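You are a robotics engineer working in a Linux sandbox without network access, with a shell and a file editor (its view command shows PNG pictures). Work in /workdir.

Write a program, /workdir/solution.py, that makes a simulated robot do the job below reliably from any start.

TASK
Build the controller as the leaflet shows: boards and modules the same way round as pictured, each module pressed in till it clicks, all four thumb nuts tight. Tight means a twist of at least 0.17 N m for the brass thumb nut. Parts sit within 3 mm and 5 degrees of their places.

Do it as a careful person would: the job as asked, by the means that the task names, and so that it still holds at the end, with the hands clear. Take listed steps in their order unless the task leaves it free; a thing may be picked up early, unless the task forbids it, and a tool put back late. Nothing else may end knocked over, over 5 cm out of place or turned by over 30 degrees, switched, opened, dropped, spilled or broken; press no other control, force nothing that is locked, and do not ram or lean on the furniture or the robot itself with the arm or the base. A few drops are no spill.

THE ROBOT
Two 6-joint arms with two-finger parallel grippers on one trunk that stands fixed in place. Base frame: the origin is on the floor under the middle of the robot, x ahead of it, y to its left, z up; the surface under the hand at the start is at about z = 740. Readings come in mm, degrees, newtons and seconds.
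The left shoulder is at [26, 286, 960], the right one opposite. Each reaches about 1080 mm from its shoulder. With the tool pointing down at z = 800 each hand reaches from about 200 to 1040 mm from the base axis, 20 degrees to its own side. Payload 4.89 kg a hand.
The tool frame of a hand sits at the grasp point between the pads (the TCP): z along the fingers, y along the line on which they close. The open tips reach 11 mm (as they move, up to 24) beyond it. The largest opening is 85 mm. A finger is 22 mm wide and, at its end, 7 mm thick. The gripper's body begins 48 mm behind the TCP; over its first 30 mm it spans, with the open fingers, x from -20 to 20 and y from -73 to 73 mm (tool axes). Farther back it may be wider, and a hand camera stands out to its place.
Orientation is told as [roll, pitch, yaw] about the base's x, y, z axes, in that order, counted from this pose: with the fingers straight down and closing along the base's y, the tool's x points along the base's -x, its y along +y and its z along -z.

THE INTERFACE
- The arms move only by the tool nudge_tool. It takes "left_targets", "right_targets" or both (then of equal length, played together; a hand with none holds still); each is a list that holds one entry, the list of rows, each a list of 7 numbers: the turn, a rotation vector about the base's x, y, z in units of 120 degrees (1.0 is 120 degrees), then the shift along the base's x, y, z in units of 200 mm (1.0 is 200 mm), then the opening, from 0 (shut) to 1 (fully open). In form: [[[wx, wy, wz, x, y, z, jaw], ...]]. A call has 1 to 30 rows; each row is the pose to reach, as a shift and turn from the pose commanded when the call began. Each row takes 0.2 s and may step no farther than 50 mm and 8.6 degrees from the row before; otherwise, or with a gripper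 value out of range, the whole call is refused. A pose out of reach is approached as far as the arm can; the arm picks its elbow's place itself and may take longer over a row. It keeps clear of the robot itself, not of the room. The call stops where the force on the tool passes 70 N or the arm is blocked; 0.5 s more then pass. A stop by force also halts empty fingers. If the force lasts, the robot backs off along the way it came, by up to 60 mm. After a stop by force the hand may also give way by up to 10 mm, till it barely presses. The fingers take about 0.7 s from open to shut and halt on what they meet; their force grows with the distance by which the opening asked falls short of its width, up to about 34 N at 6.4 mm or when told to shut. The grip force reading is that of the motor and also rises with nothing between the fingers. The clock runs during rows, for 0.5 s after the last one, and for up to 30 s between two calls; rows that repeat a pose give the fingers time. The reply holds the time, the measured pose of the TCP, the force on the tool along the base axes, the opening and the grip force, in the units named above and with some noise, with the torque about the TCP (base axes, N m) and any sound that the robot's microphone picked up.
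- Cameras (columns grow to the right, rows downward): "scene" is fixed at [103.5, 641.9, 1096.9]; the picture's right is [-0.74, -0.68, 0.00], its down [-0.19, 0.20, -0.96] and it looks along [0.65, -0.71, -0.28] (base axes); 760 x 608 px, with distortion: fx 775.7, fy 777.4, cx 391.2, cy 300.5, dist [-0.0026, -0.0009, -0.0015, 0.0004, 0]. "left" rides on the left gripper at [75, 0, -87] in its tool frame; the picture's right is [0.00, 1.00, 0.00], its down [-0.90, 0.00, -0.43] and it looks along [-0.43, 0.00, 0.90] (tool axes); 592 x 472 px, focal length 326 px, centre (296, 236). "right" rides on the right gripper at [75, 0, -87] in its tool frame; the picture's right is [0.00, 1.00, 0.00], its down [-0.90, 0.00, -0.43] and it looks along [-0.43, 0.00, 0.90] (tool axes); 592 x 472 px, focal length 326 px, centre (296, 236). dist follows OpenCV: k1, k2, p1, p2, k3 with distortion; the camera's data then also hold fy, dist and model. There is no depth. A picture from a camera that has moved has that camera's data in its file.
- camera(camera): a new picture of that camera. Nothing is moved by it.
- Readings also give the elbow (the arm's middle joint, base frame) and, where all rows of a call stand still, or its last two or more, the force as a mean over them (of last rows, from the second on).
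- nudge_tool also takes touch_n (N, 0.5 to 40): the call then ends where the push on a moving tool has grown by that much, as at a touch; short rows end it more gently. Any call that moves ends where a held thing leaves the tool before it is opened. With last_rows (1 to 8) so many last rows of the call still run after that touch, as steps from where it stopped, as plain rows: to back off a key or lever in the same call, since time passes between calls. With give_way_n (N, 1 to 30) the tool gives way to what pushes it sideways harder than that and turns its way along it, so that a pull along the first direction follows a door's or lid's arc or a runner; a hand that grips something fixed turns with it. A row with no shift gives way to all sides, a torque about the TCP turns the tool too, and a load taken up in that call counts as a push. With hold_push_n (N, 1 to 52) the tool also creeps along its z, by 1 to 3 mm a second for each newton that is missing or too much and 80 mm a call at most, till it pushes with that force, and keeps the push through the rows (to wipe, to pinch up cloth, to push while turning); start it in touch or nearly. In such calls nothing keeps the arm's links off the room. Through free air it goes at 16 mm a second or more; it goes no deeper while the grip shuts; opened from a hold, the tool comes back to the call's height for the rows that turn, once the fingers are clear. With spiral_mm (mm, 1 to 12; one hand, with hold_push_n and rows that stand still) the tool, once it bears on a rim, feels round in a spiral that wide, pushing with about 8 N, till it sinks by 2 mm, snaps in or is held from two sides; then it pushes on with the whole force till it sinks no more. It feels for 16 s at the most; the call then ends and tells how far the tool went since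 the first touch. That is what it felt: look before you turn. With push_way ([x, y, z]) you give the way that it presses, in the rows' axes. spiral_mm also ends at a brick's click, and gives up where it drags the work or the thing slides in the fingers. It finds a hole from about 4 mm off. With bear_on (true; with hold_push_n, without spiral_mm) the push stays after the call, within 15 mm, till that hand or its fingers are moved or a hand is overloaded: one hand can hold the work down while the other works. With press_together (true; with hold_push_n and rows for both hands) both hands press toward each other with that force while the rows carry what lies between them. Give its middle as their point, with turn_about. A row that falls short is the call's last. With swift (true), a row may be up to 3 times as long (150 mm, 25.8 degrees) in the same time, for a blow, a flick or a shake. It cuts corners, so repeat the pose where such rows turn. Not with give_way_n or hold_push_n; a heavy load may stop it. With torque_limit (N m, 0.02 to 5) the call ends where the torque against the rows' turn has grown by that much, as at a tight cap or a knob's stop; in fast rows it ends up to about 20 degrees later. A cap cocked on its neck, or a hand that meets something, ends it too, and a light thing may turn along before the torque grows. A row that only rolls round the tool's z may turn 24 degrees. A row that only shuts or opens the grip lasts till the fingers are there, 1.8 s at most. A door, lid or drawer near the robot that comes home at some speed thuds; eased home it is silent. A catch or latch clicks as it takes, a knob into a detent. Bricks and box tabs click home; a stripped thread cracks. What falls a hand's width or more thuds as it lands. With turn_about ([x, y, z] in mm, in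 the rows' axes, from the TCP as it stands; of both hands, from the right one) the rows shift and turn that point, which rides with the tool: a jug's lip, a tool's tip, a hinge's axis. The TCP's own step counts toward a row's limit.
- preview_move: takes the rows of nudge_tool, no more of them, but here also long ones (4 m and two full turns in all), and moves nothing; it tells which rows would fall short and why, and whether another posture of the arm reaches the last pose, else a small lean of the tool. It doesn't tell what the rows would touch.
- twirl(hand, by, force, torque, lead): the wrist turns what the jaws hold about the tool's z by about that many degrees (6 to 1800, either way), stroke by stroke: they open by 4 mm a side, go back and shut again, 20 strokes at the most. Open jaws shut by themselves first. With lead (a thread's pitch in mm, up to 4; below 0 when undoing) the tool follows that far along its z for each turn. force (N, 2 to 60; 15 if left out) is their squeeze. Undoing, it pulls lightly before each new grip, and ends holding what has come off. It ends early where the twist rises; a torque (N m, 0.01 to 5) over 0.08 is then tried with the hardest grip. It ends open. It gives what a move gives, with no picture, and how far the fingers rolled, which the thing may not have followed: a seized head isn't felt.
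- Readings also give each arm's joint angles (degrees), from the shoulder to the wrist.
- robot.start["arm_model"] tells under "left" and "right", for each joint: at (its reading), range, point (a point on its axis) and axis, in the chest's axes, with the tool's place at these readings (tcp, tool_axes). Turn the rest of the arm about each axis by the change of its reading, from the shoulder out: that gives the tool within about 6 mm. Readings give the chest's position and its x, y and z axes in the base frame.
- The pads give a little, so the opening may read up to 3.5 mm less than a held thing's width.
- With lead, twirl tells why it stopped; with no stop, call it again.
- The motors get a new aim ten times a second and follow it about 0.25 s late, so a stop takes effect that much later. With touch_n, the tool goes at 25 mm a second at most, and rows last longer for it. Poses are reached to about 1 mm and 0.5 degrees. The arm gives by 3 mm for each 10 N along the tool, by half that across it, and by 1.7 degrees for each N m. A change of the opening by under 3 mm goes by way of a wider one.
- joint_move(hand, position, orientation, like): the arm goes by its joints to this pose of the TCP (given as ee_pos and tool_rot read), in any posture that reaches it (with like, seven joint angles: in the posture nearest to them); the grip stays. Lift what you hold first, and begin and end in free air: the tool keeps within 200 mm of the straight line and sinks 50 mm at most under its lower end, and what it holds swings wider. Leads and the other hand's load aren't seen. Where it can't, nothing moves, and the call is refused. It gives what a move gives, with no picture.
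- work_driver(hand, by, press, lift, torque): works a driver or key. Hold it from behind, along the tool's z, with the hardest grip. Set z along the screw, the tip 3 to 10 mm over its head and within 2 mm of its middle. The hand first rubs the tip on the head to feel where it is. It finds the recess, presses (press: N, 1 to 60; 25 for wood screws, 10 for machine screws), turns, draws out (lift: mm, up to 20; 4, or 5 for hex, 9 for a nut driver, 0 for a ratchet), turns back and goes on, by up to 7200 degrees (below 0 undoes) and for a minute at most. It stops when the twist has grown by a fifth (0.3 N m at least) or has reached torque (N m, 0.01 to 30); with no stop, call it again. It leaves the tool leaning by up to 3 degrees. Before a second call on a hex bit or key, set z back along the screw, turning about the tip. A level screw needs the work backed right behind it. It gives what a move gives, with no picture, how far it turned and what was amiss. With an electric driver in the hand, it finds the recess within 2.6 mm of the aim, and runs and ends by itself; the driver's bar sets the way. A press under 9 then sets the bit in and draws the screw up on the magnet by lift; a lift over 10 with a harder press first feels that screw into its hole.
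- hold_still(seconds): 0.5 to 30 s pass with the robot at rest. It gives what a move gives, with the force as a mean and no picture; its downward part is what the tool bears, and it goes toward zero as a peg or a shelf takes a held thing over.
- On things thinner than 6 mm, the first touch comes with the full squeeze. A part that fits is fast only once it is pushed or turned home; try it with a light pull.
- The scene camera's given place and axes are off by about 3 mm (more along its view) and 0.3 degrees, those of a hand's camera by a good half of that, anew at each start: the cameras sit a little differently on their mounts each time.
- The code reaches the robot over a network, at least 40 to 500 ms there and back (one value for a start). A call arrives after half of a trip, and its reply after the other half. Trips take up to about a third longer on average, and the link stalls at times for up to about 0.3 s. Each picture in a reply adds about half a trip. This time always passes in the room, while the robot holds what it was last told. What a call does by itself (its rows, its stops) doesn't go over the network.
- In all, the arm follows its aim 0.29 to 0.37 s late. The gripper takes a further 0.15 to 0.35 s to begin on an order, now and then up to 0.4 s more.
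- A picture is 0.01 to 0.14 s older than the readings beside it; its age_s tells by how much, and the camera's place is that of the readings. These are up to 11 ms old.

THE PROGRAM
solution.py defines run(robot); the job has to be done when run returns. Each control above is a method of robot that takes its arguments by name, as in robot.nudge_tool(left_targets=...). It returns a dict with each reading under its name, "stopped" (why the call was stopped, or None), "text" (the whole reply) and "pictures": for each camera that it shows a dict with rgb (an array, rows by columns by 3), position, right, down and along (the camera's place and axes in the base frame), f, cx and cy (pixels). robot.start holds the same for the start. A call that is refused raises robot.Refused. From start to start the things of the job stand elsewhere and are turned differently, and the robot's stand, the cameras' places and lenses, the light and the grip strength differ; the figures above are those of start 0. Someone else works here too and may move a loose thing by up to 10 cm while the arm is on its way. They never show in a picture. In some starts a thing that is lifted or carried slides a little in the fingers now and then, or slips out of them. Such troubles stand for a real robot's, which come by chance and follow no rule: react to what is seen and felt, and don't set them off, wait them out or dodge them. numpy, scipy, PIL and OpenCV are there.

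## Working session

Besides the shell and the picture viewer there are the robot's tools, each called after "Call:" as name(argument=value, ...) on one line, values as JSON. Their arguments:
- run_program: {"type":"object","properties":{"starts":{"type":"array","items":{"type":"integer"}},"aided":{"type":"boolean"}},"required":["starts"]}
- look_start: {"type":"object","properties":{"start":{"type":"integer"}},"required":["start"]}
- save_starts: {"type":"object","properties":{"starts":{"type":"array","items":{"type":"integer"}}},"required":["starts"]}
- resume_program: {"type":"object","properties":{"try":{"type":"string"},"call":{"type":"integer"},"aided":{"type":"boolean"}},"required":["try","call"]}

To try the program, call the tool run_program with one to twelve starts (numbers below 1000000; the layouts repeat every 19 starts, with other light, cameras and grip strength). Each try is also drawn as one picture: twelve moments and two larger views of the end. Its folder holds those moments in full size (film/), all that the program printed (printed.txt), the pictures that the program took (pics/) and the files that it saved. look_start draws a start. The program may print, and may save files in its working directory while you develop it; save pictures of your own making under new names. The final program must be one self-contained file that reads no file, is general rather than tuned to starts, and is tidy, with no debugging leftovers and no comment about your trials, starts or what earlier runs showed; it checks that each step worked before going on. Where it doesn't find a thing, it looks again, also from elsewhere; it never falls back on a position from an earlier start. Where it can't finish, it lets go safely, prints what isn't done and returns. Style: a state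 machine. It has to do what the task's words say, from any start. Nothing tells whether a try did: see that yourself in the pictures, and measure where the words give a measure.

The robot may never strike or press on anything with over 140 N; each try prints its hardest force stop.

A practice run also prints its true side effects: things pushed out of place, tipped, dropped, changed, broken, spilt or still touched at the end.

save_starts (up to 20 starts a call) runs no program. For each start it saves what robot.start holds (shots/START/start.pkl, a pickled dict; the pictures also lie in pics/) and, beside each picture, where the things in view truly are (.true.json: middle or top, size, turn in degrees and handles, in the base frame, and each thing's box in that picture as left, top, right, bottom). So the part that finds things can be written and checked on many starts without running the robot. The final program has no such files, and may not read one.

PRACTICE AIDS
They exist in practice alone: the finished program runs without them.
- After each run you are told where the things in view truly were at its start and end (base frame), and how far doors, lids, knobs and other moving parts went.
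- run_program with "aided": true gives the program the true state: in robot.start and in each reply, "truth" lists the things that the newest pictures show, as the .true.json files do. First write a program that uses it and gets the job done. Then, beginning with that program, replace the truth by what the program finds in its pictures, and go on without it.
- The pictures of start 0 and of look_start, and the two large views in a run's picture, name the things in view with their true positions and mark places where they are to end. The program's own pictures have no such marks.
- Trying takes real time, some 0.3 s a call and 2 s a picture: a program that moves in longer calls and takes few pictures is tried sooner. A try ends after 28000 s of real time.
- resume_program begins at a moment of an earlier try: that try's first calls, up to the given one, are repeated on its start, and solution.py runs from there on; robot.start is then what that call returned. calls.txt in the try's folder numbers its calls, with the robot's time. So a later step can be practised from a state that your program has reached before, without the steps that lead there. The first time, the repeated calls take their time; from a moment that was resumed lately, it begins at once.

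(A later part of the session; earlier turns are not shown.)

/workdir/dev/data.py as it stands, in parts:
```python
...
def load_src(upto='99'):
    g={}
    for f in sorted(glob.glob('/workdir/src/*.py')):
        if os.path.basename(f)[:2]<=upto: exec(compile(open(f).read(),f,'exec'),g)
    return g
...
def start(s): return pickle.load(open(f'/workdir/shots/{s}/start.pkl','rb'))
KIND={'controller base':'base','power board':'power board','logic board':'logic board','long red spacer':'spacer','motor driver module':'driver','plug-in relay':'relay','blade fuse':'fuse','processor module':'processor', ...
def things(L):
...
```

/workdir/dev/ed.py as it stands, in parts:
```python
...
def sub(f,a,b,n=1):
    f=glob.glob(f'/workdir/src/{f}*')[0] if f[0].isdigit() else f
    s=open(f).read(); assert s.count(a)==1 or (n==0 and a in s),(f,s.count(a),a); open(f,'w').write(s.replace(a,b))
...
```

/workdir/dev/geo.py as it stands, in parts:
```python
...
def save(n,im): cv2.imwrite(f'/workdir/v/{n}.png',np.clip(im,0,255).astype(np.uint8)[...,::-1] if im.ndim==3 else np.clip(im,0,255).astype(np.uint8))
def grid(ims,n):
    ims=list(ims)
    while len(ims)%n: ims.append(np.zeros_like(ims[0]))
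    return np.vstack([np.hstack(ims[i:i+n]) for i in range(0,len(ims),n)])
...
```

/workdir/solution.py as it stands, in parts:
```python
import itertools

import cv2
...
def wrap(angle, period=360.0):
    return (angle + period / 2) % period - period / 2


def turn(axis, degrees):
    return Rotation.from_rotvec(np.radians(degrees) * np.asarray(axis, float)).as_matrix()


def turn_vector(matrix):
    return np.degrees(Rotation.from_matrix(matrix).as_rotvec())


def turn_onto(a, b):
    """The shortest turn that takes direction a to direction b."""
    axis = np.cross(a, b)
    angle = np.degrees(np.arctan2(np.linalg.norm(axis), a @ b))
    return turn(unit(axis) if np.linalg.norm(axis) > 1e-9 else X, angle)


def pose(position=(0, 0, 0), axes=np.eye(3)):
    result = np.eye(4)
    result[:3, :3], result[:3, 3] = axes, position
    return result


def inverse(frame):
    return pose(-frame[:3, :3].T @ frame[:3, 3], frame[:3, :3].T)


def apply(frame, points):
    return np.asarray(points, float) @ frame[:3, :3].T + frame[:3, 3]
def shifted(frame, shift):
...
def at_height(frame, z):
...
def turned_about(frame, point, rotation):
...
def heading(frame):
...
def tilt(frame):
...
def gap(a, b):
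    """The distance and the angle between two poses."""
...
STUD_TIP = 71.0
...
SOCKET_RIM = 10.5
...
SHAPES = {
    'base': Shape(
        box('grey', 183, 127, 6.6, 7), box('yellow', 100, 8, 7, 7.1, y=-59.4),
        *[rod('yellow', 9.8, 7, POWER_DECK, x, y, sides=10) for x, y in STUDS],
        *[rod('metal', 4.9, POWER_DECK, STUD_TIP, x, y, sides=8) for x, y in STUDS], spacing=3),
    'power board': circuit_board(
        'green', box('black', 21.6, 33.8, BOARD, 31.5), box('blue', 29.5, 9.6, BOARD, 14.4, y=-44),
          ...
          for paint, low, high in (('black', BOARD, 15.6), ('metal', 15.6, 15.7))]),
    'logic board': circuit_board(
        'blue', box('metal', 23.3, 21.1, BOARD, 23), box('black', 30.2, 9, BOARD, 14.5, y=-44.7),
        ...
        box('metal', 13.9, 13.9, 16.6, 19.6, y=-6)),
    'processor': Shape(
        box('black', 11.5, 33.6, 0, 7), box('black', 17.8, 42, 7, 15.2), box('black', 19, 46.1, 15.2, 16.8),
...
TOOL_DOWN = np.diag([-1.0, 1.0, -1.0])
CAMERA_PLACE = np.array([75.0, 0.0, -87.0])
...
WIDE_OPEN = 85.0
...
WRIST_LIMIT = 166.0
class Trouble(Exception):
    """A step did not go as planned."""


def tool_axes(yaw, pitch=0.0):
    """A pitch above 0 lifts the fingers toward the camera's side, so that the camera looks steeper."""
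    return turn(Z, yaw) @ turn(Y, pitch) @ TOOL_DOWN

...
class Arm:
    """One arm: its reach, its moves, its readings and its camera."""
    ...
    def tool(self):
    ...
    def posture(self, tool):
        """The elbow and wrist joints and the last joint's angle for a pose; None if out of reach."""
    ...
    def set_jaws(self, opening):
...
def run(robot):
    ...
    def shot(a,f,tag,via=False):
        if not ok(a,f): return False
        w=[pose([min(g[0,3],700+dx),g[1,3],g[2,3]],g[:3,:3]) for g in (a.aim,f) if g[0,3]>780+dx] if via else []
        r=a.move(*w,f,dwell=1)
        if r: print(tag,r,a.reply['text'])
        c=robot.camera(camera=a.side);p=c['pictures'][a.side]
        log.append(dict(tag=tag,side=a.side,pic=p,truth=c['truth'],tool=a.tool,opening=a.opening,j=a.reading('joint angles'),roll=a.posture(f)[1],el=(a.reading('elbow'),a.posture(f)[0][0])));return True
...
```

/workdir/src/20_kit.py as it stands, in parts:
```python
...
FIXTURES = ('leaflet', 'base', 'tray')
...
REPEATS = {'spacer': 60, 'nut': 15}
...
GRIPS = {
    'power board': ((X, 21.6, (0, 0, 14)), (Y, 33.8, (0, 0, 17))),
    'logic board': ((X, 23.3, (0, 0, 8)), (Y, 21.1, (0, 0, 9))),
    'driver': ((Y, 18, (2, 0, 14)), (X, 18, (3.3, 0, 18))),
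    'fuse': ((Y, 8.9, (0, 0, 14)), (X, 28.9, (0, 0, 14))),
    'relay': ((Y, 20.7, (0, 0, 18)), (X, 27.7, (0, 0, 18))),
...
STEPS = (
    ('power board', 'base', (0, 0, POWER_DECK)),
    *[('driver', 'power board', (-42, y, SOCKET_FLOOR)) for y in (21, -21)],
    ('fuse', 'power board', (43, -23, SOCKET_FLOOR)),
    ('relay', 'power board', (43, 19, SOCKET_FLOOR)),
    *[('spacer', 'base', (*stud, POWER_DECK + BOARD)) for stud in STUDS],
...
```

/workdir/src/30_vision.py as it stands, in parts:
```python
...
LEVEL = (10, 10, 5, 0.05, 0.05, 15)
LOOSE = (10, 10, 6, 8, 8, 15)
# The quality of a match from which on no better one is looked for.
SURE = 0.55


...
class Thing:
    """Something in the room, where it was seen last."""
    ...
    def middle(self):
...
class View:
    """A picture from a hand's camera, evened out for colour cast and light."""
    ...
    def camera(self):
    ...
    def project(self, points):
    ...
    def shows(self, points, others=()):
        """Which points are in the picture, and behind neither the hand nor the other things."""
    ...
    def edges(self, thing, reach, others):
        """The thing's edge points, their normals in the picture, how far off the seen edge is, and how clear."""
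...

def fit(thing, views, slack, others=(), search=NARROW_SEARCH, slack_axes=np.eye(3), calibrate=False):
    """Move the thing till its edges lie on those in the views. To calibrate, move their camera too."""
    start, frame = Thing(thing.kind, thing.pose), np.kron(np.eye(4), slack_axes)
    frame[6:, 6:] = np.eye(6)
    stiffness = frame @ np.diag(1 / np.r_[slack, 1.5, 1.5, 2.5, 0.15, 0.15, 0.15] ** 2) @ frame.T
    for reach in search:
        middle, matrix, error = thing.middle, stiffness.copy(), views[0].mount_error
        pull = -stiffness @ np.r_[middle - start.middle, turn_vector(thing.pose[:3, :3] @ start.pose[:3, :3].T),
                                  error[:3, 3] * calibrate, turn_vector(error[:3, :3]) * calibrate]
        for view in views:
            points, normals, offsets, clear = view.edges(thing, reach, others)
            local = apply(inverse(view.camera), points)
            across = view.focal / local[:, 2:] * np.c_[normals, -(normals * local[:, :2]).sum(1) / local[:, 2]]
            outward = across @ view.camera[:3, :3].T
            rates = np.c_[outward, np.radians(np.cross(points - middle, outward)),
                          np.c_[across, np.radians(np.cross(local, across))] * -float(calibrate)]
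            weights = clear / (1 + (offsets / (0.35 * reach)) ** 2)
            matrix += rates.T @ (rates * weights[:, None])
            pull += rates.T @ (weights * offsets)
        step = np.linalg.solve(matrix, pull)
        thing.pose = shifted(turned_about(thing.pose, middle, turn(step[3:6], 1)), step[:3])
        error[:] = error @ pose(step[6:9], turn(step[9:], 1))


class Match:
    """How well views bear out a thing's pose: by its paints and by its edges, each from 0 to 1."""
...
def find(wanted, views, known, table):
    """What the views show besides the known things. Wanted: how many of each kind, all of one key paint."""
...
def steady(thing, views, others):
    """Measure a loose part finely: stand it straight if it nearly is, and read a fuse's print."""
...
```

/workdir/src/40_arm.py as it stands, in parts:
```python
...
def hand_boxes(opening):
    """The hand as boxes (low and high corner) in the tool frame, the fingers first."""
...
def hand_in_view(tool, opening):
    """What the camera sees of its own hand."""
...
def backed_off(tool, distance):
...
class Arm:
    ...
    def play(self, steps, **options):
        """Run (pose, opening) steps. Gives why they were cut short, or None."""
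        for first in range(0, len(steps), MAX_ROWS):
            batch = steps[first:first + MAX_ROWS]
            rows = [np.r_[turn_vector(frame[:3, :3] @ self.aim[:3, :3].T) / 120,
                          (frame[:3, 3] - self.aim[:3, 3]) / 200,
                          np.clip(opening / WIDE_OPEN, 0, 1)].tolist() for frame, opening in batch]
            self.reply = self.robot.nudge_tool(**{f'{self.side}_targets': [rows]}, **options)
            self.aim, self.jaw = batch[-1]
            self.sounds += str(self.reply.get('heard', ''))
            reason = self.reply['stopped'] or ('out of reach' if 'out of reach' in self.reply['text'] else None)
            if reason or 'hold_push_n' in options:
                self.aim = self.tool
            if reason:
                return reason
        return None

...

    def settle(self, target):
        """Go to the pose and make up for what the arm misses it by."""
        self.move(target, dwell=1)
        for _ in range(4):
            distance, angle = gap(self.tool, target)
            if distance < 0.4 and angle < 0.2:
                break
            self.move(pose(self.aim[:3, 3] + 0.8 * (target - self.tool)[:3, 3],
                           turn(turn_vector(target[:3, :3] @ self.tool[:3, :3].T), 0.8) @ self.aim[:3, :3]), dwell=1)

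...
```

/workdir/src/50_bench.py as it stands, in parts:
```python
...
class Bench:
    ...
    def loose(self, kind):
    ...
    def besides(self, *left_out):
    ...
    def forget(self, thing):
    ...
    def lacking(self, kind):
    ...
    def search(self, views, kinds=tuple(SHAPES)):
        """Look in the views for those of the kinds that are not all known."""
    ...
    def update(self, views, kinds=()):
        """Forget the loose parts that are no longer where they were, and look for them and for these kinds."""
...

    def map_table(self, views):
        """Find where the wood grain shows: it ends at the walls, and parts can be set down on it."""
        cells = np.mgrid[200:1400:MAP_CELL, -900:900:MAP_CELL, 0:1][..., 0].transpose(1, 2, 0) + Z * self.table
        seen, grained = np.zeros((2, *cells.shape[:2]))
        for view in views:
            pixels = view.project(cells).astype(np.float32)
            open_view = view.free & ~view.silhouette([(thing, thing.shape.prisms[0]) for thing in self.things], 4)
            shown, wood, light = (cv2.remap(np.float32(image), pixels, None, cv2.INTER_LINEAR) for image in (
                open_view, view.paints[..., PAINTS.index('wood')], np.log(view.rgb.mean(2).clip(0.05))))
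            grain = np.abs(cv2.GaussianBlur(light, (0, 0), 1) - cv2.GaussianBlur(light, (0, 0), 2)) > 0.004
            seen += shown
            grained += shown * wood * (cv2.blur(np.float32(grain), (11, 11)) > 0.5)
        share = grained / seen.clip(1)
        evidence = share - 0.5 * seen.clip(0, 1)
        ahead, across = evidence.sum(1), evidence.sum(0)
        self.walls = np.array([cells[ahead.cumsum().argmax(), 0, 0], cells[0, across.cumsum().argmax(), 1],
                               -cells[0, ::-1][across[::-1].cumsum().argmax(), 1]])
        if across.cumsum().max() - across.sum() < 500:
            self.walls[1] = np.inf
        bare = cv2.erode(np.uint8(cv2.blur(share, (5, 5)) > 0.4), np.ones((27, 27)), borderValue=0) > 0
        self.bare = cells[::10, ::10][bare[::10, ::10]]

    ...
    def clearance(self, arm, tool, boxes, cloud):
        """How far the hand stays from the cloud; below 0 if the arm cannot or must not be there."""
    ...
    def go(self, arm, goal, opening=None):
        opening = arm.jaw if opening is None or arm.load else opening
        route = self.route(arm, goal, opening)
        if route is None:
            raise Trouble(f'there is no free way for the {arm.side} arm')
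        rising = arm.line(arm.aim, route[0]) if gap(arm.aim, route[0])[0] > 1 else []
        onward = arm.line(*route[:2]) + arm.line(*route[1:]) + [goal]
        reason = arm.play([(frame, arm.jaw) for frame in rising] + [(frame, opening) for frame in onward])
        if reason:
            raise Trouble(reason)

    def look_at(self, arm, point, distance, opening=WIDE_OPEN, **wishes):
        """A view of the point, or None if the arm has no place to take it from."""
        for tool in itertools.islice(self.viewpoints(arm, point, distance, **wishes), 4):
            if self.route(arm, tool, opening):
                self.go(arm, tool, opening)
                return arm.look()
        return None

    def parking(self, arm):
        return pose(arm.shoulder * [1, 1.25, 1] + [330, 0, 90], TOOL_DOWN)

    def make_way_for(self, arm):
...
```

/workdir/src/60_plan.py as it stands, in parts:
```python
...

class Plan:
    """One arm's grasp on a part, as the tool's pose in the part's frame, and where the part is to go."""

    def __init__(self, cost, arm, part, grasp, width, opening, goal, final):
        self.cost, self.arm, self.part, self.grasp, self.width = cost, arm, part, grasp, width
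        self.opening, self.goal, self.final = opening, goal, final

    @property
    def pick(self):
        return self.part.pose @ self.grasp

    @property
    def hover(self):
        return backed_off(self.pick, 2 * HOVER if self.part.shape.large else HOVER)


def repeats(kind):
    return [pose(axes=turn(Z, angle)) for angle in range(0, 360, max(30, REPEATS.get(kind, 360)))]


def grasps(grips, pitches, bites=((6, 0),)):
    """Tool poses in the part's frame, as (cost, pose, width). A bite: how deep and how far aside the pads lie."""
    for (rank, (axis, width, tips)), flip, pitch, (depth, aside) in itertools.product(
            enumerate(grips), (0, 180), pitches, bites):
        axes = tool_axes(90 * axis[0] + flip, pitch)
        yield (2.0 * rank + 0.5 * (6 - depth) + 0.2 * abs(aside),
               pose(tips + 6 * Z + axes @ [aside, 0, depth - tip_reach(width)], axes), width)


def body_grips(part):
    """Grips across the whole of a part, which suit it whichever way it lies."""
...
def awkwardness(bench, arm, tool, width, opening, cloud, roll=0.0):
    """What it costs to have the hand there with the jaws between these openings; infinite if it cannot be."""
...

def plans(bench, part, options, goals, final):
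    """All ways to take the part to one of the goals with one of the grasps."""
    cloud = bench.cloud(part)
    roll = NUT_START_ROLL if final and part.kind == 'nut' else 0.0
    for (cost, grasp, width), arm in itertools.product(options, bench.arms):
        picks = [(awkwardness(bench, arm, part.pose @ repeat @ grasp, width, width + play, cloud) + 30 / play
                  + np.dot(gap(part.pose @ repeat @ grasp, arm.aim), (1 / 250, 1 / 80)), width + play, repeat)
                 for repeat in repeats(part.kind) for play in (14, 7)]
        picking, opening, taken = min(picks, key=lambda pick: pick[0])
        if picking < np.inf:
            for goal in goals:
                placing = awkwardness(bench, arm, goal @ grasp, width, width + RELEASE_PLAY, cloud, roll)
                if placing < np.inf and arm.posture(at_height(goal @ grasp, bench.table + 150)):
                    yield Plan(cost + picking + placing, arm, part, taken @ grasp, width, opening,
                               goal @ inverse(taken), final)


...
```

```bash
cd /workdir && python - <<'EOF'
from dev.ed import *
between('60','class Plan:','def grasps','''class Plan:
    """How an arm takes a part from its start to a goal. The grasp is the tool's pose in the part's frame."""

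    def __init__(self, cost, arm, part, start, goal, grasp, width, opening, final):
        self.cost, self.arm, self.part, self.start, self.goal, self.final = cost, arm, part, start, goal, final
        self.grasp, self.width, self.opening = grasp, width, opening
        self.pick = start @ grasp
        self.hover = backed_off(self.pick, 2 * HOVER if part.shape.large else HOVER)


def repeats(kind):
    """The moves after which a part is the same again."""
    return [pose(axes=turn(Z, angle)) for angle in range(0, 360, max(30, REPEATS.get(kind, 360)))]


def readings_of(part):
    """The poses that a part may equally be said to have. A lying spacer has no top end."""
    poses = [part.pose]
    if part.kind == 'spacer' and tilt(part.pose) > 45:
        poses.append(turned_about(part.pose, part.middle, turn(part.pose[:3, 0], 180)))
    return [where @ repeat for where in poses for repeat in repeats(part.kind)]


''')
between('60','def plans(',None,'''def plans(bench, part, options, goals, final=False):
    """All ways to take the part to one of the goals with one of the grasps."""
    cloud = bench.cloud(part)
    roll = NUT_START_ROLL if final and part.kind == 'nut' else 0.0
    for (cost, grasp, width), arm in itertools.product(options, bench.arms):
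        picks = [(awkwardness(bench, arm, start @ grasp, width, width + play, cloud) + 30 / play
                  + np.dot(gap(start @ grasp, arm.aim), (1 / 250, 1 / 80)), width + play, start)
                 for start in readings_of(part) for play in (14, 7)]
        picking, opening, start = min(picks, key=lambda pick: pick[0])
        if picking < np.inf:
            for goal in goals:
                placing = awkwardness(bench, arm, goal @ grasp, width, width + RELEASE_PLAY, cloud, roll)
                if placing < np.inf and arm.posture(at_height(goal @ grasp, bench.table + 150)):
                    yield Plan(cost + picking + placing, arm, part, start, goal, grasp, width, opening, final)


def spare_places(bench, part, up):
    """Poses on the bare table between the arms, with that axis of the part pointing up."""
    cloud = bench.cloud(part)[::4, :2]
    spots = [spot for spot in bench.bare if np.linalg.norm(cloud - spot[:2], axis=1).min() > 45 + part.shape.radius]
    between = np.mean([bench.parking(arm)[:3, 3] for arm in bench.arms], axis=0) + 120 * X
    height = bench.table - (part.shape.corners @ up).min()
    return [at_height(pose(spot, turn(Z, yaw) @ turn_onto(up, Z)), height) for yaw in range(0, 360, 30)
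            for spot in sorted(spots, key=lambda spot: np.linalg.norm(spot - between))[:9:4]]


def choices(bench, part, seat):
    """Lists of plans, each worse than the one before: straight to the seat, then by way of the table."""
    grips, seats = GRIPS[part.kind], [seat @ repeat for repeat in repeats(part.kind)]
    leaning = tilt(part.pose)
    upright = leaning < (40 if part.shape.large else 8)
    any_grasp = [] if part.shape.large else list(
        grasps(body_grips(part), range(-180, 180, 18), ((6, 0), (3, -7.5), (3, 7.5))))
    yield upright and plans(bench, part, grasps(grips, (0,)), seats, True)
    yield upright and part.kind != 'nut' and plans(bench, part, grasps(grips, (-18, 18)), seats, True)
    yield leaning < 45 and plans(bench, part, grasps(grips, (0, -18, 18, -36, 36)), spare_places(bench, part, Z))
    yield plans(bench, part, any_grasp, spare_places(bench, part, Z if leaning < 135 else X))
    yield plans(bench, part, any_grasp, spare_places(bench, part, max((X, Y, Z, -X, -Y, -Z), key=part.pose[2, :3].dot)))


def best_plan(bench, parts, seat, spoilt):
    """The easiest way to bring one of the parts to the seat, or else to a better place on the table.

    Spoilt are tool poses at which a grasp has failed.
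    """
    for rank in zip(*[choices(bench, part, seat) for part in parts]):
        found = list(itertools.chain(*filter(None, rank)))
        if found:
            return min(found, key=lambda plan: plan.cost + sum(
                6 * (np.array(gap(plan.pick, tool)) < 8).all() for tool in spoilt))
    raise Trouble(f'no hand can get at the {parts[0].kind}')


''')
EOF
cat > src/70_builder.py <<'EOF'
# ---------------------------------------------------------------------------
# The state machine
# ---------------------------------------------------------------------------

OVERVIEWS = {'left': np.array([520.0, 120.0, 1080.0]), 'right': np.array([520.0, -330.0, 1080.0])}
CALIBRATION_TURNS = ((-30, 0), (30, -15), (30, 20), (100, 0), (130, 10))
# How far a fit may move the controller, which stays on the table, and a part between the pads (tool axes).
ON_TABLE = (10, 10, 0.05, 0.02, 0.02, 15)
IN_HAND = (1.5, 0.1, 0.3, 0.05, 3, 0.05)
NUT_PITCH = 0.8
NUT_TORQUE = 0.25
MAX_SETBACKS = 12


class Builder:
    """Each state is a method that does its work, checks it, and gives the next state."""

    def __init__(self, robot):
        self.robot = robot
        self.bench = Bench([Arm(robot, 'left'), Arm(robot, 'right')])
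        self.uncalibrated = list(self.bench.arms)
        self.steps = list(STEPS)
        self.plan = None
        self.last_seen = None
        self.spoilt = []
        self.setbacks = self.misses = self.sweeps = 0

    def run(self):
        state = self.decide
        while state:
            try:
                state = state()
            except (Trouble, self.robot.Refused) as trouble:
                print(f'Setback in {state.__name__}: {trouble}')
                self.setbacks += 1
                state = None if self.setbacks > MAX_SETBACKS + 3 else self.recover
        for kind, support, _ in self.steps:
            print(f'Not done: a {kind} on the {support}.')

    @property
    def kind(self):
        return self.steps[0][0]

    @property
    def support(self):
        return self.bench.all(self.steps[0][1])[0]

    @property
    def seat(self):
        return self.support.pose @ pose(self.steps[0][2])

    @property
    def entry(self):
        """How far above its seat the part meets the socket's rim or the stud's tip."""
        return (STUD_TIP if self.support.kind == 'base' else SOCKET_RIM) - self.steps[0][2][2]

    @property
    def arm(self):
        return self.plan.arm

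    @property
    def height(self):
        """How far the held part is above its goal."""
        return (self.arm.tool @ self.arm.hold - self.plan.goal)[2, 3]

    def holding_at(self, height):
        """The tool's pose that holds the part so far above its goal."""
        return shifted(self.plan.goal, height * Z) @ inverse(self.arm.hold)

    def decide(self):
        if self.setbacks > MAX_SETBACKS or not self.steps:
            return self.finish
        if not self.bench.fitted:
            return self.survey
        if self.uncalibrated:
            return self.calibrate
        if self.plan and self.arm.load:
            return self.carry
        if self.last_seen is not None:
            return self.look_nearby
        return self.approach if self.sweeps and self.bench.loose(self.kind) else self.sweep

    def survey(self):
        """From high up, find the base, what stands in the way, and the walls."""
        bench, views = self.bench, []
        for offset in ((0, 0, 0), (-50, 90, -20), (60, -50, -50)):
            for arm, pitch in itertools.product(bench.arms, (5, -25)):
                arm.move(pose(OVERVIEWS[arm.side] + offset, tool_axes(0, pitch)), opening=WIDE_OPEN, dwell=1)
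                views.append(arm.look())
            bench.search(views, FIXTURES)
            if bench.all('base') and bench.all('leaflet'):
                break
        if not bench.all('base'):
            raise Trouble('the base is not to be seen')
        bench.map_table(views)
        bench.search(views, ('power board', 'logic board'))
        bench.fitted = bench.all('base')
        return self.decide

    def calibrate(self):
        """Seen from several sides, the base tells how a camera sits on its hand."""
        bench, arm, base, views = self.bench, self.uncalibrated[0], self.bench.fitted[0], []
        bench.make_way_for(arm)
        for yaw, pitch in CALIBRATION_TURNS:
            like = pose(axes=tool_axes(-yaw * np.sign(arm.shoulder[1]), pitch))
            views.append(bench.look_at(arm, base.pose[:3, 3] + 15 * Z, 245, like=like))
        fit(base, views, LEVEL, search=(16, 12, 10))
        fit(base, views, LEVEL, search=WIDE_SEARCH, calibrate=True)
        if min(Match(base, [view]).edges for view in views) < 0.6:
            arm.mount_error[:] = np.eye(4)
            bench.forget(bench.fitted.pop())
            raise Trouble('the views of the base do not agree')
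        bench.table = base.pose[2, 3]
        self.uncalibrated.remove(arm)
        return self.decide

    def sweep(self):
        """Look over the whole table for the parts that are lacking, each time from other places."""
        bench = self.bench
        stagger, distance = ((0, 330), (0.5, 280), (0.25, 240), (0.75, 300))[self.sweeps % 4]
        self.sweeps += 1
        rows = np.arange(250 - 140 * stagger - bench.walls[2], 450, 0.85 * distance)
        columns = np.arange(bench.walls[0] - 160 + 100 * stagger, 380 - 100 * stagger, -0.6 * distance)
        views = []
        for index, y in enumerate(rows):
            arm = bench.nearest_arm(Y * (y - 50))
            bench.make_way_for(arm)
            for x in columns[::1 if index % 2 else -1]:
                like = pose(axes=tool_axes(-80 * stagger * np.sign(arm.shoulder[1]), 8))
                with contextlib.suppress(NoWay):
                    views.append(bench.look_at(arm, np.array([x, y, bench.table]), distance, like=like))
        bench.search(views)
        if not bench.loose(self.kind):
            raise Trouble(f'no {self.kind} is to be seen')
        return self.decide

    def look_nearby(self):
        """Look from two sides for a part that has left its place or the hand."""
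        bench, point, views = self.bench, self.last_seen * [1, 1, 0] + self.bench.table * Z, []
        self.last_seen = None
        for distance in (300, 240):
            other_eye = views[0].camera[:3, 3] if views else None
            views.append(bench.look_at(self.arm, point, distance, unlike=other_eye))
        bench.update(views, [self.kind])
        return self.decide

    def approach(self):
        """Choose a part and a grasp, go there, and measure the part from two sides."""
        bench = self.bench
        plan = self.plan = best_plan(bench, bench.loose(self.kind), self.seat, self.spoilt)
        bench.make_way_for(plan.arm)
        views = [bench.look_at(plan.arm, plan.part.middle, 170 + plan.part.shape.radius, plan.opening,
                               like=plan.hover, unlike=apply(plan.hover, CAMERA_PLACE))]
        bench.update(views)
        if plan.part in bench.things:
            bench.go(plan.arm, plan.hover, plan.opening)
            views.append(plan.arm.look())
            part = bench.measure(plan.part, views)
            if part:
                self.plan = best_plan(bench, [part], self.seat, self.spoilt)
                if self.arm is not plan.arm or (np.array(gap(self.plan.hover, plan.hover)) > (25, 35)).any():
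                    raise Trouble(f'the {self.kind} lies otherwise than it seemed')
                return self.grasp
        if bench.lacking(self.kind):
            self.last_seen = plan.part.middle
        raise Trouble(f'the {self.kind} is no longer where it was')

    def grasp(self):
        plan, arm = self.plan, self.arm
        arm.jaw = plan.opening
        arm.settle(backed_off(plan.pick, HOVER - 10))
        arm.move(backed_off(arm.aim, 10 - HOVER), step=5, dwell=1, touch_n=5)
        self.spoilt.append(plan.pick)
        if gap(arm.tool, plan.pick)[0] > 3:
            raise Trouble('the fingers met something on their way down')
        arm.set_jaws(0)
        if not -4 < arm.opening - plan.width < 2:
            raise Trouble(f'the fingers did not shut on the {self.kind}')
        self.spoilt.pop()
        missed_by = (inverse(arm.tool) @ plan.pick)[:3, 3] * [1, 0, 1]
        arm.load, arm.hold = plan.part, shifted(inverse(plan.grasp), missed_by)
        self.misses = 0
        return self.carry

    def carry(self):
        """Bring the part over its goal, and measure the goal and how the part lies in the hand."""
        bench, plan, arm = self.bench, self.plan, self.arm
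        if not plan.final:
            bench.go(arm, self.holding_at(20))
            self.measure_hold(arm.look())
            return self.set_down
        above = self.holding_at(self.entry + 25)
        between = (self.support.pose + plan.goal)[:3, 3] / 2
        views = [bench.look_at(arm, between, 280 if plan.part.shape.large else 240, like=above)]
        self.follow_controller(views)
        bench.go(arm, self.holding_at(self.entry + 25))
        views.append(arm.look())
        self.measure_hold(views[-1])
        if self.follow_controller(views) > 4:
            raise Trouble('the controller has moved')
        arm.settle(self.holding_at(self.entry + 4))
        if self.support.kind != 'base':
            return self.press_in
        return self.start_nut if self.kind == 'nut' else self.slide_on

    def measure_hold(self, view):
        arm, part = self.arm, self.arm.load
        if not arm.holds(self.plan.width):
            raise Trouble(f'the {self.kind} has left the hand')
        fit(part, [view], IN_HAND, slack_axes=arm.tool[:3, :3])
        arm.hold = inverse(arm.tool) @ part.pose

    def follow_controller(self, views):
        """Find the controller in the views and keep the goal on it. Gives how far the goal has moved."""
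        before = self.plan.goal
        self.plan.goal = self.bench.locate(self.support, views, self.arm) @ before
        return gap(before, self.plan.goal)[0]

    def press_in(self):
        """Push the module into its socket, harder step by step, till it clicks."""
        arm, start = self.arm, self.arm.aim
        arm.sounds = ''
        for beyond in (2, 7, 13):
            arm.move(shifted(start, -Z * (self.entry + 4 + beyond)), step=3, dwell=2)
            if 'snap' in arm.sounds and beyond > 2:
                return self.release
            if self.height > self.entry - 1.2:
                break
        return self.miss(f'the {self.kind} did not click into its socket')

    def slide_on(self):
        """Lower a board or a spacer along the studs till it rests."""
        arm = self.arm
        down = shifted(arm.aim, -Z * (self.entry + 9))
        arm.move(down, step=5, touch_n=5)
        if self.height > self.entry - 3 and self.misses:
            arm.play([(arm.aim, 0)] * 2, hold_push_n=8, spiral_mm=3)
            down = at_height(arm.aim, down[2, 3])
        if self.height > 2:
            arm.move(down, step=4, touch_n=8)
        return self.release if self.height < 2 else self.miss(f'the {self.kind} did not go down the studs')

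    def start_nut(self):
        """Set the nut on its stud and take the thread with one long stroke."""
        arm = self.arm
        arm.move(shifted(arm.aim, -12 * Z), step=2, touch_n=4)
        if self.height > self.entry - 0.3 and self.misses < 2:
            return self.miss('the nut did not sink onto its stud')
        axis = self.plan.goal[:3, 3] + (arm.aim - arm.tool)[:3, 3]
        stroke = np.arange(8, min(290, WRIST_LIMIT - arm.posture(arm.aim)[1]), 8)
        reason = arm.play([(shifted(turned_about(arm.aim, axis, turn(Z, -angle)), -Z * (1 + NUT_PITCH * angle / 360)), 0)
                           for angle in stroke], torque_limit=0.15)
        if reason:
            raise Trouble(reason)
        self.plan.goal = shifted(self.plan.goal, 0 * Z)
        return self.release

    def miss(self, what):
        self.misses += 1
        self.arm.move(at_height(self.arm.aim, self.holding_at(self.entry + 25)[2, 3]), step=15)
        raise Trouble(what)

    def set_down(self):
        """Put the part on the table, to take it anew from there."""
        self.arm.settle(self.holding_at(6))
        self.arm.move(shifted(self.arm.aim, -16 * Z), step=2, touch_n=3)
        return self.release

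    def release(self):
        arm, plan = self.arm, self.plan
        plan.part.pose = arm.tool @ arm.hold
        arm.move(at_height(arm.aim, arm.tool[2, 3]))
        arm.set_jaws(plan.width + RELEASE_PLAY)
        arm.load = None
        arm.move(backed_off(arm.aim, HOVER), step=20, dwell=1)
        return self.check if plan.final else self.decide

    def check(self):
        """See that the part sits where it belongs."""
        bench, part = self.bench, self.plan.part
        if part.shape.large:
            view = bench.look_at(self.arm, part.middle, 240)
        else:
            view = self.arm.look()
        self.follow_controller([view])
        others = bench.besides(part)
        part.pose = self.plan.goal if self.kind != 'nut' else at_height(self.plan.goal, part.pose[2, 3])
        fit(part, [view], ON_TABLE, others)
        if not Match(part, [view], others).good or np.linalg.norm((part.pose - self.seat)[:2, 3]) > 3:
            self.last_seen = part.middle
            bench.forget(part)
            raise Trouble(f'the {self.kind} is not at its place')
        bench.fitted.append(part)
        return self.tighten if self.kind == 'nut' else self.tick_off

    def tighten(self):
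        """Run the nut down its stud till the twist has risen to the torque."""
        arm, nut = self.arm, self.plan.part
        arm.jaw = self.plan.width + RELEASE_PLAY + 2
        axes = tool_axes(heading(arm.aim @ pose(axes=TOOL_DOWN)) + arm.posture(arm.aim)[1] + 60)
        arm.move(pose(arm.aim[:3, 3], axes))
        for _ in range(6):
            arm.settle(pose(apply(nut.pose, self.plan.grasp[:3, 3]), axes))
            reply = arm.twirl(by=1080, torque=NUT_TORQUE, lead=NUT_PITCH)
            sunk = NUT_PITCH * reply['fingers rolled'] / 360
            nut.pose = at_height(nut.pose, max(nut.pose[2, 3] - sunk, self.seat[2, 3]))
            if 'torque' in str(reply['stopped']):
                arm.move(backed_off(arm.aim, HOVER), step=20)
                return self.tick_off
        raise Trouble('the nut does not get tight')

    def tick_off(self):
        print(f'Done: a {self.kind} on the {self.support.kind}.')
        self.steps.pop(0)
        self.setbacks, self.spoilt = 0, []
        return self.decide

    def recover(self):
        """Get the hand free, and note a part that has slipped out of it."""
        if self.plan:
            arm = self.arm
            if arm.load:
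                arm.set_jaws(0)
                if not arm.holds(self.plan.width):
                    self.bench.forget(arm.load)
                    arm.load, self.last_seen = None, arm.tool[:3, 3]
            elif arm.jaw == 0:
                arm.set_jaws(max(arm.opening + RELEASE_PLAY, self.plan.opening))
            if not arm.load and arm.tool[2, 3] < self.bench.table + 100:
                arm.move(backed_off(arm.tool, HOVER), step=20)
        return self.decide

    def finish(self):
        """Put back what is still held, and take the hands away."""
        if self.plan and self.arm.load:
            self.plan.goal, self.plan.final = self.plan.start, False
            return self.carry
        for arm in self.bench.arms:
            self.bench.make_way_for(arm)
        return None


def run(robot):
    cv2.setNumThreads(1)
    Builder(robot).run()
EOF
python - <<'EOF'
import sys; sys.path.insert(0,'/workdir')
from dev.ed import *
sub('10','import itertools\n','import contextlib\nimport itertools\n')
sub('40','''    """A step did not go as planned."""
''','''    """A step did not go as planned."""


class NoWay(Trouble):
    """An arm cannot get to where it is wanted."""
''')
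sub('40','''    def settle(self''','''    def holds(self, width):
        return self.opening > width - 5

    def twirl(self, **options):
        self.reply = self.robot.twirl(hand=self.side, **options)
        self.aim, self.jaw = self.tool, self.opening
        return self.reply

    def settle(self''')
sub('50',"raise Trouble(f'there is no free way","raise NoWay(f'there is no free way")
sub('50','''        """A view of the point, or None if the arm has no place to take it from."""
''','')
sub('50','''                return arm.look()
        return None
''','''                return arm.look()
        raise NoWay(f'the {arm.side} arm has no place to look from')

    def nearest_arm(self, point):
        return min(self.arms, key=lambda arm: np.linalg.norm(arm.shoulder - point))
''')
sub('50','''    def map_table(''','''    def measure(self, part, views):
        """Tell anew what lies at a part's place, and how. Gives that part, or None if it is gone."""
        self.forget(part)
        self.update(views, [part.kind])
        for thing in self.loose(part.kind):
            if np.linalg.norm(thing.middle - part.middle) < 15:
                steady(thing, views, self.besides(thing))
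                if Match(thing, views[-1:], self.besides(thing)).good:
                    return thing
                self.forget(thing)
        self.search(views[-1:], [part.kind])
        return None

    def locate(self, support, views, arm):
        """Measure the base or a fitted board, and move the whole controller with it. Gives that move."""
        others = self.besides(support)
        seen = Thing(support.kind, support.pose)
        fit(seen, views, ON_TABLE, others)
        match = Match(seen, views[-1:], others)
        if match.looks > 0.03 and match.edges < 0.45:
            support = [thing for thing in self.fitted if thing.shape.large][-1]
            views = [self.look_at(arm, support.middle + 60 * way, 330) for way in (X, -X)]
            found = find({support.kind: 1}, views, self.besides(*self.fitted), support.pose[2, 3])
            if not found:
                raise Trouble('the controller is not to be seen')
            seen = Thing(support.kind, at_height(pose(found[0].pose[:3, 3], turn(Z, heading(found[0].pose))),
                                                 support.pose[2, 3]))
            fit(seen, views, ON_TABLE, self.besides(*self.fitted), WIDE_SEARCH)
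        move = seen.pose @ inverse(support.pose)
        for thing in self.fitted:
            thing.pose = move @ thing.pose
        return move

    def map_table(''')
sub('70','''# How far a fit may move the controller, which stays on the table, and a part between the pads (tool axes).
ON_TABLE = (10, 10, 0.05, 0.02, 0.02, 15)
IN_HAND = (1.5, 0.1, 0.3, 0.05, 3, 0.05)
''','')
sub('30','''LOOSE = (10, 10, 6, 8, 8, 15)
''','''LOOSE = (10, 10, 6, 8, 8, 15)
ON_TABLE = (10, 10, 0.02, 0.01, 0.01, 15)
IN_HAND = (1.5, 0.1, 0.05, 0.05, 3, 0.05)
''')
EOF
cat > dev/tail.py <<'EOF'


# ---- development recorder ----
import pickle as _pk, time as _tm, traceback as _tb
np.set_printoptions(suppress=True, linewidth=200, precision=2)
_KIND={'controller base':'base','power board':'power board','logic board':'logic board','long red spacer':'spacer','motor driver module':'driver','plug-in relay':'relay','blade fuse':'fuse','processor module':'processor','radio module':'radio','terminal plug':'plug','brass thumb nut':'nut'}
class _Rec:
    def __init__(s,r): s.r=r;s.start=r.start;s.Refused=r.Refused;s.n=0;s.calls=[];s.t=0;s.truth=[];s.out=[];s.snaps=[];s.looks={}
    def say(s,*a): s.out.append(' '.join(str(x) for x in a))
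    def __getattr__(s,name):
        def f(**k):
            s.n+=1
            try: r=getattr(s.r,name)(**k)
            except s.Refused as e: s.calls.append((s.n,name,k,{'refused':str(e)}));s.say('   REFUSED',s.n,e);raise
            s.calls.append((s.n,name,k,{a:b for a,b in r.items() if a!='pictures'}));s.t=r.get('time',s.t)
            if name=='camera' and 'truth' in r: s.truth=r['truth']
            side=k.get('hand') or ('left' if 'left_targets' in k else 'right')
            if r.get('stopped') or r.get('heard') or name=='twirl': s.say(f'      #{s.n} {name} stop={r.get("stopped")} heard={r.get("heard")} F={r.get(side+"_ft_force")} w={r.get(side+"_gripper_width")} at={r.get(side+"_ee_pos")}',r.get('fingers rolled',''))
            return r
        return f
    def err(s,t):
        c=[x for x in s.truth if _KIND.get(x['name'])==t.kind]
        if not c: return ''
        x=min(c,key=lambda x:np.linalg.norm(t.middle-x['centre']));P=apply(t.pose,t.shape.corners)
        return f'err {(t.middle-x["centre"]).round(1)} yaw {wrap(heading(t.pose)-x["yaw"],REPEATS.get(t.kind,360)):.1f} tilt {tilt(t.pose):.1f}/{x["tilt"]}'
def _snap(b):
    B=b.bench;T=list(B.things);p=b.plan
    if p and p.part not in T: T=T+[p.part]
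    ix=lambda t:None if t is None else T.index(t)
    simple=lambda o,skip:{k:v for k,v in vars(o).items() if k not in skip}
    return _pk.dumps(dict(things=[(t.kind,t.pose) for t in T],n=len(B.things),fitted=[ix(t) for t in B.fitted],bench=simple(B,('arms','things','fitted')),
        arms=[dict(simple(a,('robot','reply','load')),load=ix(a.load)) for a in B.arms],unc=[B.arms.index(a) for a in b.uncalibrated],
        b=simple(b,('robot','bench','uncalibrated','plan')),plan=p and dict(simple(p,('arm','part')),arm=B.arms.index(p.arm),part=ix(p.part))))
def _restore(b,blob):
    d=_pk.loads(blob);B=b.bench;T=[Thing(*t) for t in d['things']];B.things=T[:d['n']];B.fitted=[T[i] for i in d['fitted']];vars(B).update(d['bench'])
    for a,x in zip(B.arms,d['arms']): vars(a).update(x);a.load=None if x['load'] is None else T[x['load']]
    b.uncalibrated=[B.arms[i] for i in d['unc']];vars(b).update(d['b'])
    if d['plan']: p=b.plan=Plan.__new__(Plan);vars(p).update(d['plan']);p.arm=B.arms[p.arm];p.part=T[p.part]
_STOP=None;_RESUME=None
def run(robot):
    cv2.setNumThreads(1);R=_Rec(robot);b=Builder(R);t00=_tm.time()
    def fmt(t): return f'{t.kind} {t.middle.round(1)} h{heading(t.pose):.0f} t{tilt(t.pose):.0f}'
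    def state(name,f):
        def g(self):
            c0=_tm.process_time();R.snaps.append((R.n,name,_snap(self)))
            if name!='decide': R.say(f'  {name} #{R.n} t={R.t:.0f}' if name!='tick_off' else f'DONE {len(STEPS)-len(self.steps)} {self.kind} t={R.t:.0f}')
            i=len(R.out)-1
            if name=='decide' and _STOP is not None and len(STEPS)-len(self.steps)>=_STOP: return self.finish
            try: return f(self)
            except Trouble as e: R.say('   !! TROUBLE',name,f'#{R.n}',e);raise
            finally:
                x=f' cpu {_tm.process_time()-c0:.1f}';p=self.plan;B=self.bench
                if name=='survey': x+=f' walls {B.walls} bare {len(B.bare)} '+'; '.join(map(fmt,B.things))
                if name=='calibrate' and B.fitted: x+=f' table {B.table:.1f} {fmt(B.fitted[0])} '+R.err(B.fitted[0])+str([a.mount_error[:3,3].round(1) for a in B.arms])
                if name in('sweep','look_nearby'): x+=' lacking '+str({k:B.lacking(k) for k in SHAPES if B.lacking(k)})+' odd '+'; '.join(fmt(t) for t in B.things if tilt(t.pose)>12 and t.kind!='leaflet')
                if name=='approach' and p: x+=f' {p.arm.side} {fmt(p.part)} w{p.width:.0f}/{p.opening:.0f} final={p.final} lean {180-tilt(p.pick):.0f} cost {p.cost:.1f} '+R.err(p.part)
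                if name in('press_in','slide_on','start_nut','set_down','lower') and p.arm.load: x+=f' height {self.height:.1f} F {p.arm.force}'
                if name=='check': x+=f' off {(p.part.pose-p.goal)[:3,3].round(1)} '+R.err(p.part)
                if name not in('decide','tick_off'): R.out[i]+=x
                open('trace.txt','w').write('\n'.join(R.out)+'\n')
        g.__name__=name;return g
    for name,f in list(vars(Builder).items()):
        if callable(f) and f.__code__.co_argcount==1 and name not in('run',): setattr(Builder,name,state(name,f))
    look=Arm.look
    def look2(a):
        v=look(a);R.looks[R.n]=(a.side,a.tool,a.opening);v.n=R.n;return v
    Arm.look=look2
    mh=Builder.measure_hold
    def mh2(self,v,*a,**k):
        h=self.arm.hold;e0=R.err(self.arm.load);r=mh(self,v,*a,**k);m=Match(self.arm.load,[v]);c=self.arm.load.shape.middle
        R.say(f'      hold #{v.n} d {(apply(self.arm.hold,c)-apply(h,c)).round(1)} r {turn_vector(self.arm.hold[:3,:3]@h[:3,:3].T).round(1)} m {m.paints:.2f},{m.edges:.2f} before {e0} after',R.err(self.arm.load));return r
    Builder.measure_hold=mh2
    lo=Bench.locate
    def lo2(self,s,views,*a,**k):
        p=s.pose;r=lo(self,s,views,*a,**k);m=Match(s,views[-1:],self.besides(s))
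        R.say(f'      locate #{views[-1].n} {s.kind} d {(s.pose-p)[:2,3].round(1)} {heading(r):.1f} m {m.paints:.2f},{m.edges:.2f},{m.looks:.2f}',R.err(s));return r
    Bench.locate=lo2
    try:
        if _RESUME: _restore(b,_RESUME[2]);R.n=_RESUME[0];first=[getattr(b,_RESUME[1])];dec=b.decide;b.decide=lambda:(vars(b).pop('decide'),first[0])[1]
        b.run()
    except Exception: R.say(_tb.format_exc());print(_tb.format_exc()[-700:])
    finally:
        import resource
        R.say(f'END t={R.t:.0f} real {_tm.time()-t00:.0f} cpu {_tm.process_time():.0f} left {len(b.steps)} calls {R.n} mem {resource.getrusage(0).ru_maxrss//1000}')
        open('trace.txt','w').write('\n'.join(R.out)+'\n');_pk.dump(dict(calls=R.calls,snaps=R.snaps,looks=R.looks,start={k:v for k,v in R.start.items() if k!='pictures'}),open('rec.pkl','wb'))
EOF
cat > build.sh <<'EOF'
#!/bin/bash
# build.sh [final] | [STOP]
cd /workdir; cat src/*.py > solution.py
if [ "$1" != final ]; then cat dev/tail.py >> solution.py; [ -n "$1" ] && echo "_STOP=$1" >> solution.py; fi
python -c "import ast;ast.parse(open('solution.py').read())" && wc -l solution.py
EOF
chmod +x build.sh; ./build.sh 3; python -m pyflakes solution.py 2>&1 | head
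```

```text
1592 solution.py
python3.13: No module named pyflakes
```

Call:
run_program(starts=[0], aided=true)

```text
start 0: the program ran to its end; ended at 8 s after 8 calls; force stops 0; side effects: none; picture: runs/009_start0/film.png
truly, at the start (base frame, mm): controller base middle [668.0, 40.0, 775.0], turned -90.0 degrees; power board middle [502.0, 157.0, 756.0], turned -67.0 degrees; logic board middle [742.0, 298.0, 765.0], turned -90.0 degrees; long red spacer middle [488.0, -163.0, 763.0], turned 134.0 degrees; long red spacer middle [766.0, -390.0, 763.0], turned 168.0 degrees; long red spacer middle [737.0, -138.0, 767.0], turned -17.0 degrees; long red spacer middle [652.0, -74.0, 763.0], turned 26.0 degrees; motor driver module middle [652.0, -379.0, 753.0], turned 146.0 degrees; motor driver module middle [888.0, -289.0, 753.0], turned 116.0 degrees; plug-in relay middle [884.0, -227.0, 758.0], turned 25.0 degrees; blade fuse middle [603.0, -133.0, 758.0], turned 29.0 degrees; processor module middle [467.0, -40.0, 750.0], turned 51.0 degrees; radio module middle [778.0, -106.0, 754.0], turned -80.0 degrees; terminal plug middle [792.0, 115.0, 752.0], turned 30.0 degrees; terminal plug middle [797.0, 3.0, 752.0], turned -171.0 degrees; brass thumb nut middle [554.0, -353.0, 746.0], turned -163.0 degrees
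truly, at the end (base frame, mm): controller base middle [668.0, 40.0, 775.0], turned -90.0 degrees; power board middle [502.0, 157.0, 756.0], turned -67.0 degrees; logic board middle [742.0, 298.0, 765.0], turned -90.0 degrees; long red spacer middle [488.0, -163.0, 763.0], turned 134.0 degrees; long red spacer middle [766.0, -390.0, 763.0], turned 168.0 degrees; long red spacer middle [737.0, -138.0, 767.0], turned -17.0 degrees; long red spacer middle [652.0, -74.0, 763.0], turned 26.0 degrees; motor driver module middle [652.0, -379.0, 753.0], turned 146.0 degrees; motor driver module middle [888.0, -289.0, 753.0], turned 116.0 degrees; plug-in relay middle [884.0, -227.0, 758.0], turned 25.0 degrees; blade fuse middle [603.0, -133.0, 758.0], turned 29.0 degrees; processor module middle [467.0, -40.0, 750.0], turned 51.0 degrees; radio module middle [778.0, -106.0, 754.0], turned -80.0 degrees; terminal plug middle [792.0, 115.0, 752.0], turned 30.0 degrees; terminal plug middle [797.0, 3.0, 752.0], turned -171.0 degrees; brass thumb nut middle [554.0, -353.0, 746.0], turned -163.0 degrees
Setback in calibrate: there is no free way for the right arm
Setback in calibrate: there is no free way for the right arm
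Setback in calibrate: there is no free way for the right arm
Setback in calibrate: there is no free way for the right arm
Setback in calibrate: there is no free way for the right arm
Setback in calibrate: there is no free way for the right arm
Setback in calibrate: there is no free way for the right arm
Setback in calibrate: there is no free way for the right arm
Setback in calibrate: there is no free way for the right arm
Setback in calibrate: there is no free way for the right arm
Setback in calibrate: there is no free way for the right arm
Setback in calibrate: there is no free way for the right arm
Setback in calibrate: there is no free way for the right arm
Setback in finish: there is no free way for the right arm
Setback in finish: there is no free way for the right arm
Setback in finish: there is no free way for the right arm
Not done: a power board on the base.
Not done: a driver on the power board.
Not done: a driver on the power board.
Not done: a fuse on the power board.
Not done: a relay on the power board.
Not done: a spacer on the base.
Not done: a spacer on the base.
Not done: a spacer on the base.
Not done: a spacer on the base.
Not done: a logic board on the base.
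Not done: a nut on the base.
Not done: a nut on the base.
Not done: a nut on the base.
Not done: a nut on the base.
Not done: a radio on the logic board.
Not done: a processor on the logic board.
Not done: a plug on the logic board.
Not done: a plug on the logic board.
```

```bash
cd /workdir && cat > dev/rp.py <<'EOF'
"""offline replay helpers: r=Run('009_start0'); b=r.builder(callno); v=r.view(n,b)"""
from dev.geo import *
from dev.data import load_src
import sys,time
SRC=load_src();exec(compile(open('/workdir/dev/tail.py').read(),'/workdir/dev/tail.py','exec'),SRC);globals().update(SRC);cv2.setNumThreads(1)
COL=np.array([(255,0,0),(0,0,255),(0,170,0),(170,0,200),(255,255,0),(255,120,0),(0,0,0),(200,255,255),(130,130,150),(255,150,200),(0,255,255),(150,110,70)])
def labels(v):
    p=v.paints.astype(np.float32)*np.r_[[1]*7,.9,.95,.8,1.5,.9];im=np.where(p.max(2)[...,None]>.4,COL[p.argmax(2)],255);im[~v.free]//=2;return im
def draw(v,things,k=1):
    im=up(v.raw.copy(),k)
    for t in things:
        i,_=t.shape.edges(apply(inverse(t.pose),v.camera[:3,3]));P=apply(t.pose,t.shape.points[i]);uv=((v.project(P[v.shows(P,[o for o in things if o is not t])])+.5)*k).astype(int)
        im[uv[:,1],uv[:,0]]=(0,255,255)
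        if t.shape.large or k>2: im[uv[:,1]+1,uv[:,0]]=im[uv[:,1],uv[:,0]+1]=(255,0,255)
    return im
def zoom(v,t,r=40,k=4,things=None):
    u=(v.project(t.middle if hasattr(t,'middle') else np.array(t,float))*k).clip(0,v.size*k-1);return cv2.getRectSubPix(draw(v,things if things is not None else [t],k),(2*r*k,2*r*k),(round(u[0])+.5,round(u[1])+.5))
def fmt(t): return f'{t.kind} {t.middle.round(1)} h{heading(t.pose):.0f} t{tilt(t.pose):.0f}'
def fm(m): return f'({m.paints:.2f},{m.edges:.2f},looks {m.looks:.2f},q {m.quality:.2f},s {m.score:.0f},{m.good})'
class Run:
    class Refused(Exception): pass
    def __init__(s,name):
        s.dir=sorted(glob.glob(f'/workdir/runs/{name}' if '_' in str(name) else f'/workdir/runs/*_start{name}'))[-1];s.d=pickle.load(open(s.dir+'/rec.pkl','rb'));s.start=s.d['start'];s.calls={c[0]:c for c in s.d['calls']};s.n=0
        s.files=dict(zip(sorted(s.d['looks']),sorted([f for f in glob.glob(s.dir+'/pics/*.png') if int(f.split('/')[-1].split('_')[0])>0],key=lambda f:int(f.split('/')[-1].split('_')[0]))[-len(s.d['looks']):]))
    def pic(s,n):
        f=s.files[n];p=json.load(open(f[:-3]+'json'));p['rgb']=cv2.imread(f)[...,::-1].copy();return p
    def _next(s,name,k):
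        s.n+=1;c=s.calls[s.n];assert c[1]==name,(s.n,c[1],name);r=dict(c[3])
        if name=='camera': r['pictures']={k['camera']:s.pic(s.n)}
        return r
    def nudge_tool(s,**k): return s._next('nudge_tool',k)
    def camera(s,**k): return s._next('camera',k)
    def twirl(s,**k): return s._next('twirl',k)
    def snap(s,n,name=None): return [x for x in s.d['snaps'] if x[0]<=n and (name is None or x[1]==name)][-1]
    def builder(s,n,name=None):
        m,name,blob=s.snap(n,name);b=Builder(s);SRC['_restore'](b,blob);s.n=m;b.at=name
        for a in b.bench.arms: a.reply=([c[3] for c in s.d['calls'] if c[0]<=m and 'time' in c[3]] or [s.start])[-1]
        s.b=b;return b
    def view(s,n):
        side,tool,op=s.d['looks'][n];p=s.pic(n);v=View(p,hand_in_view(tool,op),[a for a in s.b.bench.arms if a.side==side][0].mount_error);v.raw=p['rgb'];v.n=n;return v
    def views(s,a,b): return [s.view(n) for n in sorted(s.d['looks']) if a<=n<=b]
    def truth(s,n): return [(t['name'],t['centre'],t['yaw'],t['tilt']) for t in s.calls[n][3].get('truth',[])]
EOF
head -3 runs/009_start0/trace.txt; tail -1 runs/009_start0/trace.txt; ls runs/009_start0/pics; python - <<'EOF'
from dev.rp import *
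r=Run(0);b=r.builder(8);B=b.bench
a=B.arms[1];print(B.walls,B.parking(a),a.posture(B.parking(a)),a.posture(a.aim))
print(B.clearance(a,a.aim,hand_boxes(85),B.cloud()),B.clearance(a,B.parking(a),hand_boxes(85),B.cloud()))
save('a',grid([draw(v,B.things) for v in r.views(0,8)],2))
EOF
```

```text
  survey #0 t=0 cpu 6.4 walls [1046.  624.  591.] bare 262 leaflet [925.4  31.9 877.3] h-90 t60; base [668.8  40.  779.3] h-90 t0; tray [ 679.9 -198.9  751.6] h-90 t0; power board [502.8 157.3 754.5] h-67 t1; logic board [742.5 297.9 766.4] h-90 t1
  calibrate #8 t=8 cpu 0.4 table 740.0 base [668.8  40.  779.3] h-90 t0 err [0.8 0.  4.3] yaw 0.2 tilt 0.0/0[array([0., 0., 0.]), array([0., 0., 0.])]
   !! TROUBLE calibrate #8 there is no free way for the right arm
END t=8 real 22 cpu 13 left 18 calls 8 mem 177
000_left.json
000_left.png
000_right.json
000_right.png
000_scene.json
000_scene.png
002_left.json
002_left.png
004_left.json
004_left.png
007_right.json
007_right.png
009_right.json
009_right.png
[1046.  624.  591.] [[  -1.      0.      0.    390.  ]
 [   0.      1.      0.   -525.12]
 [   0.      0.     -1.   1050.1 ]
 [   0.      0.      0.      1.  ]] (array([[ -68.14, -310.98, 1350.32],
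       [ 226.98, -562.3 , 1292.1 ],
       [ 313.85, -460.28, 1292.1 ],
       [ 390.  , -525.12, 1292.1 ]]), np.float64(-40.4176563957979)) (array([[ -62.5 , -404.71, 1366.74],
       [ 310.96, -451.63, 1257.33],
       [ 327.66, -318.68, 1257.33],
       [ 417.73, -330.  , 1299.33]]), np.float64(-6.497127567690971))
30.0 -1.0
```

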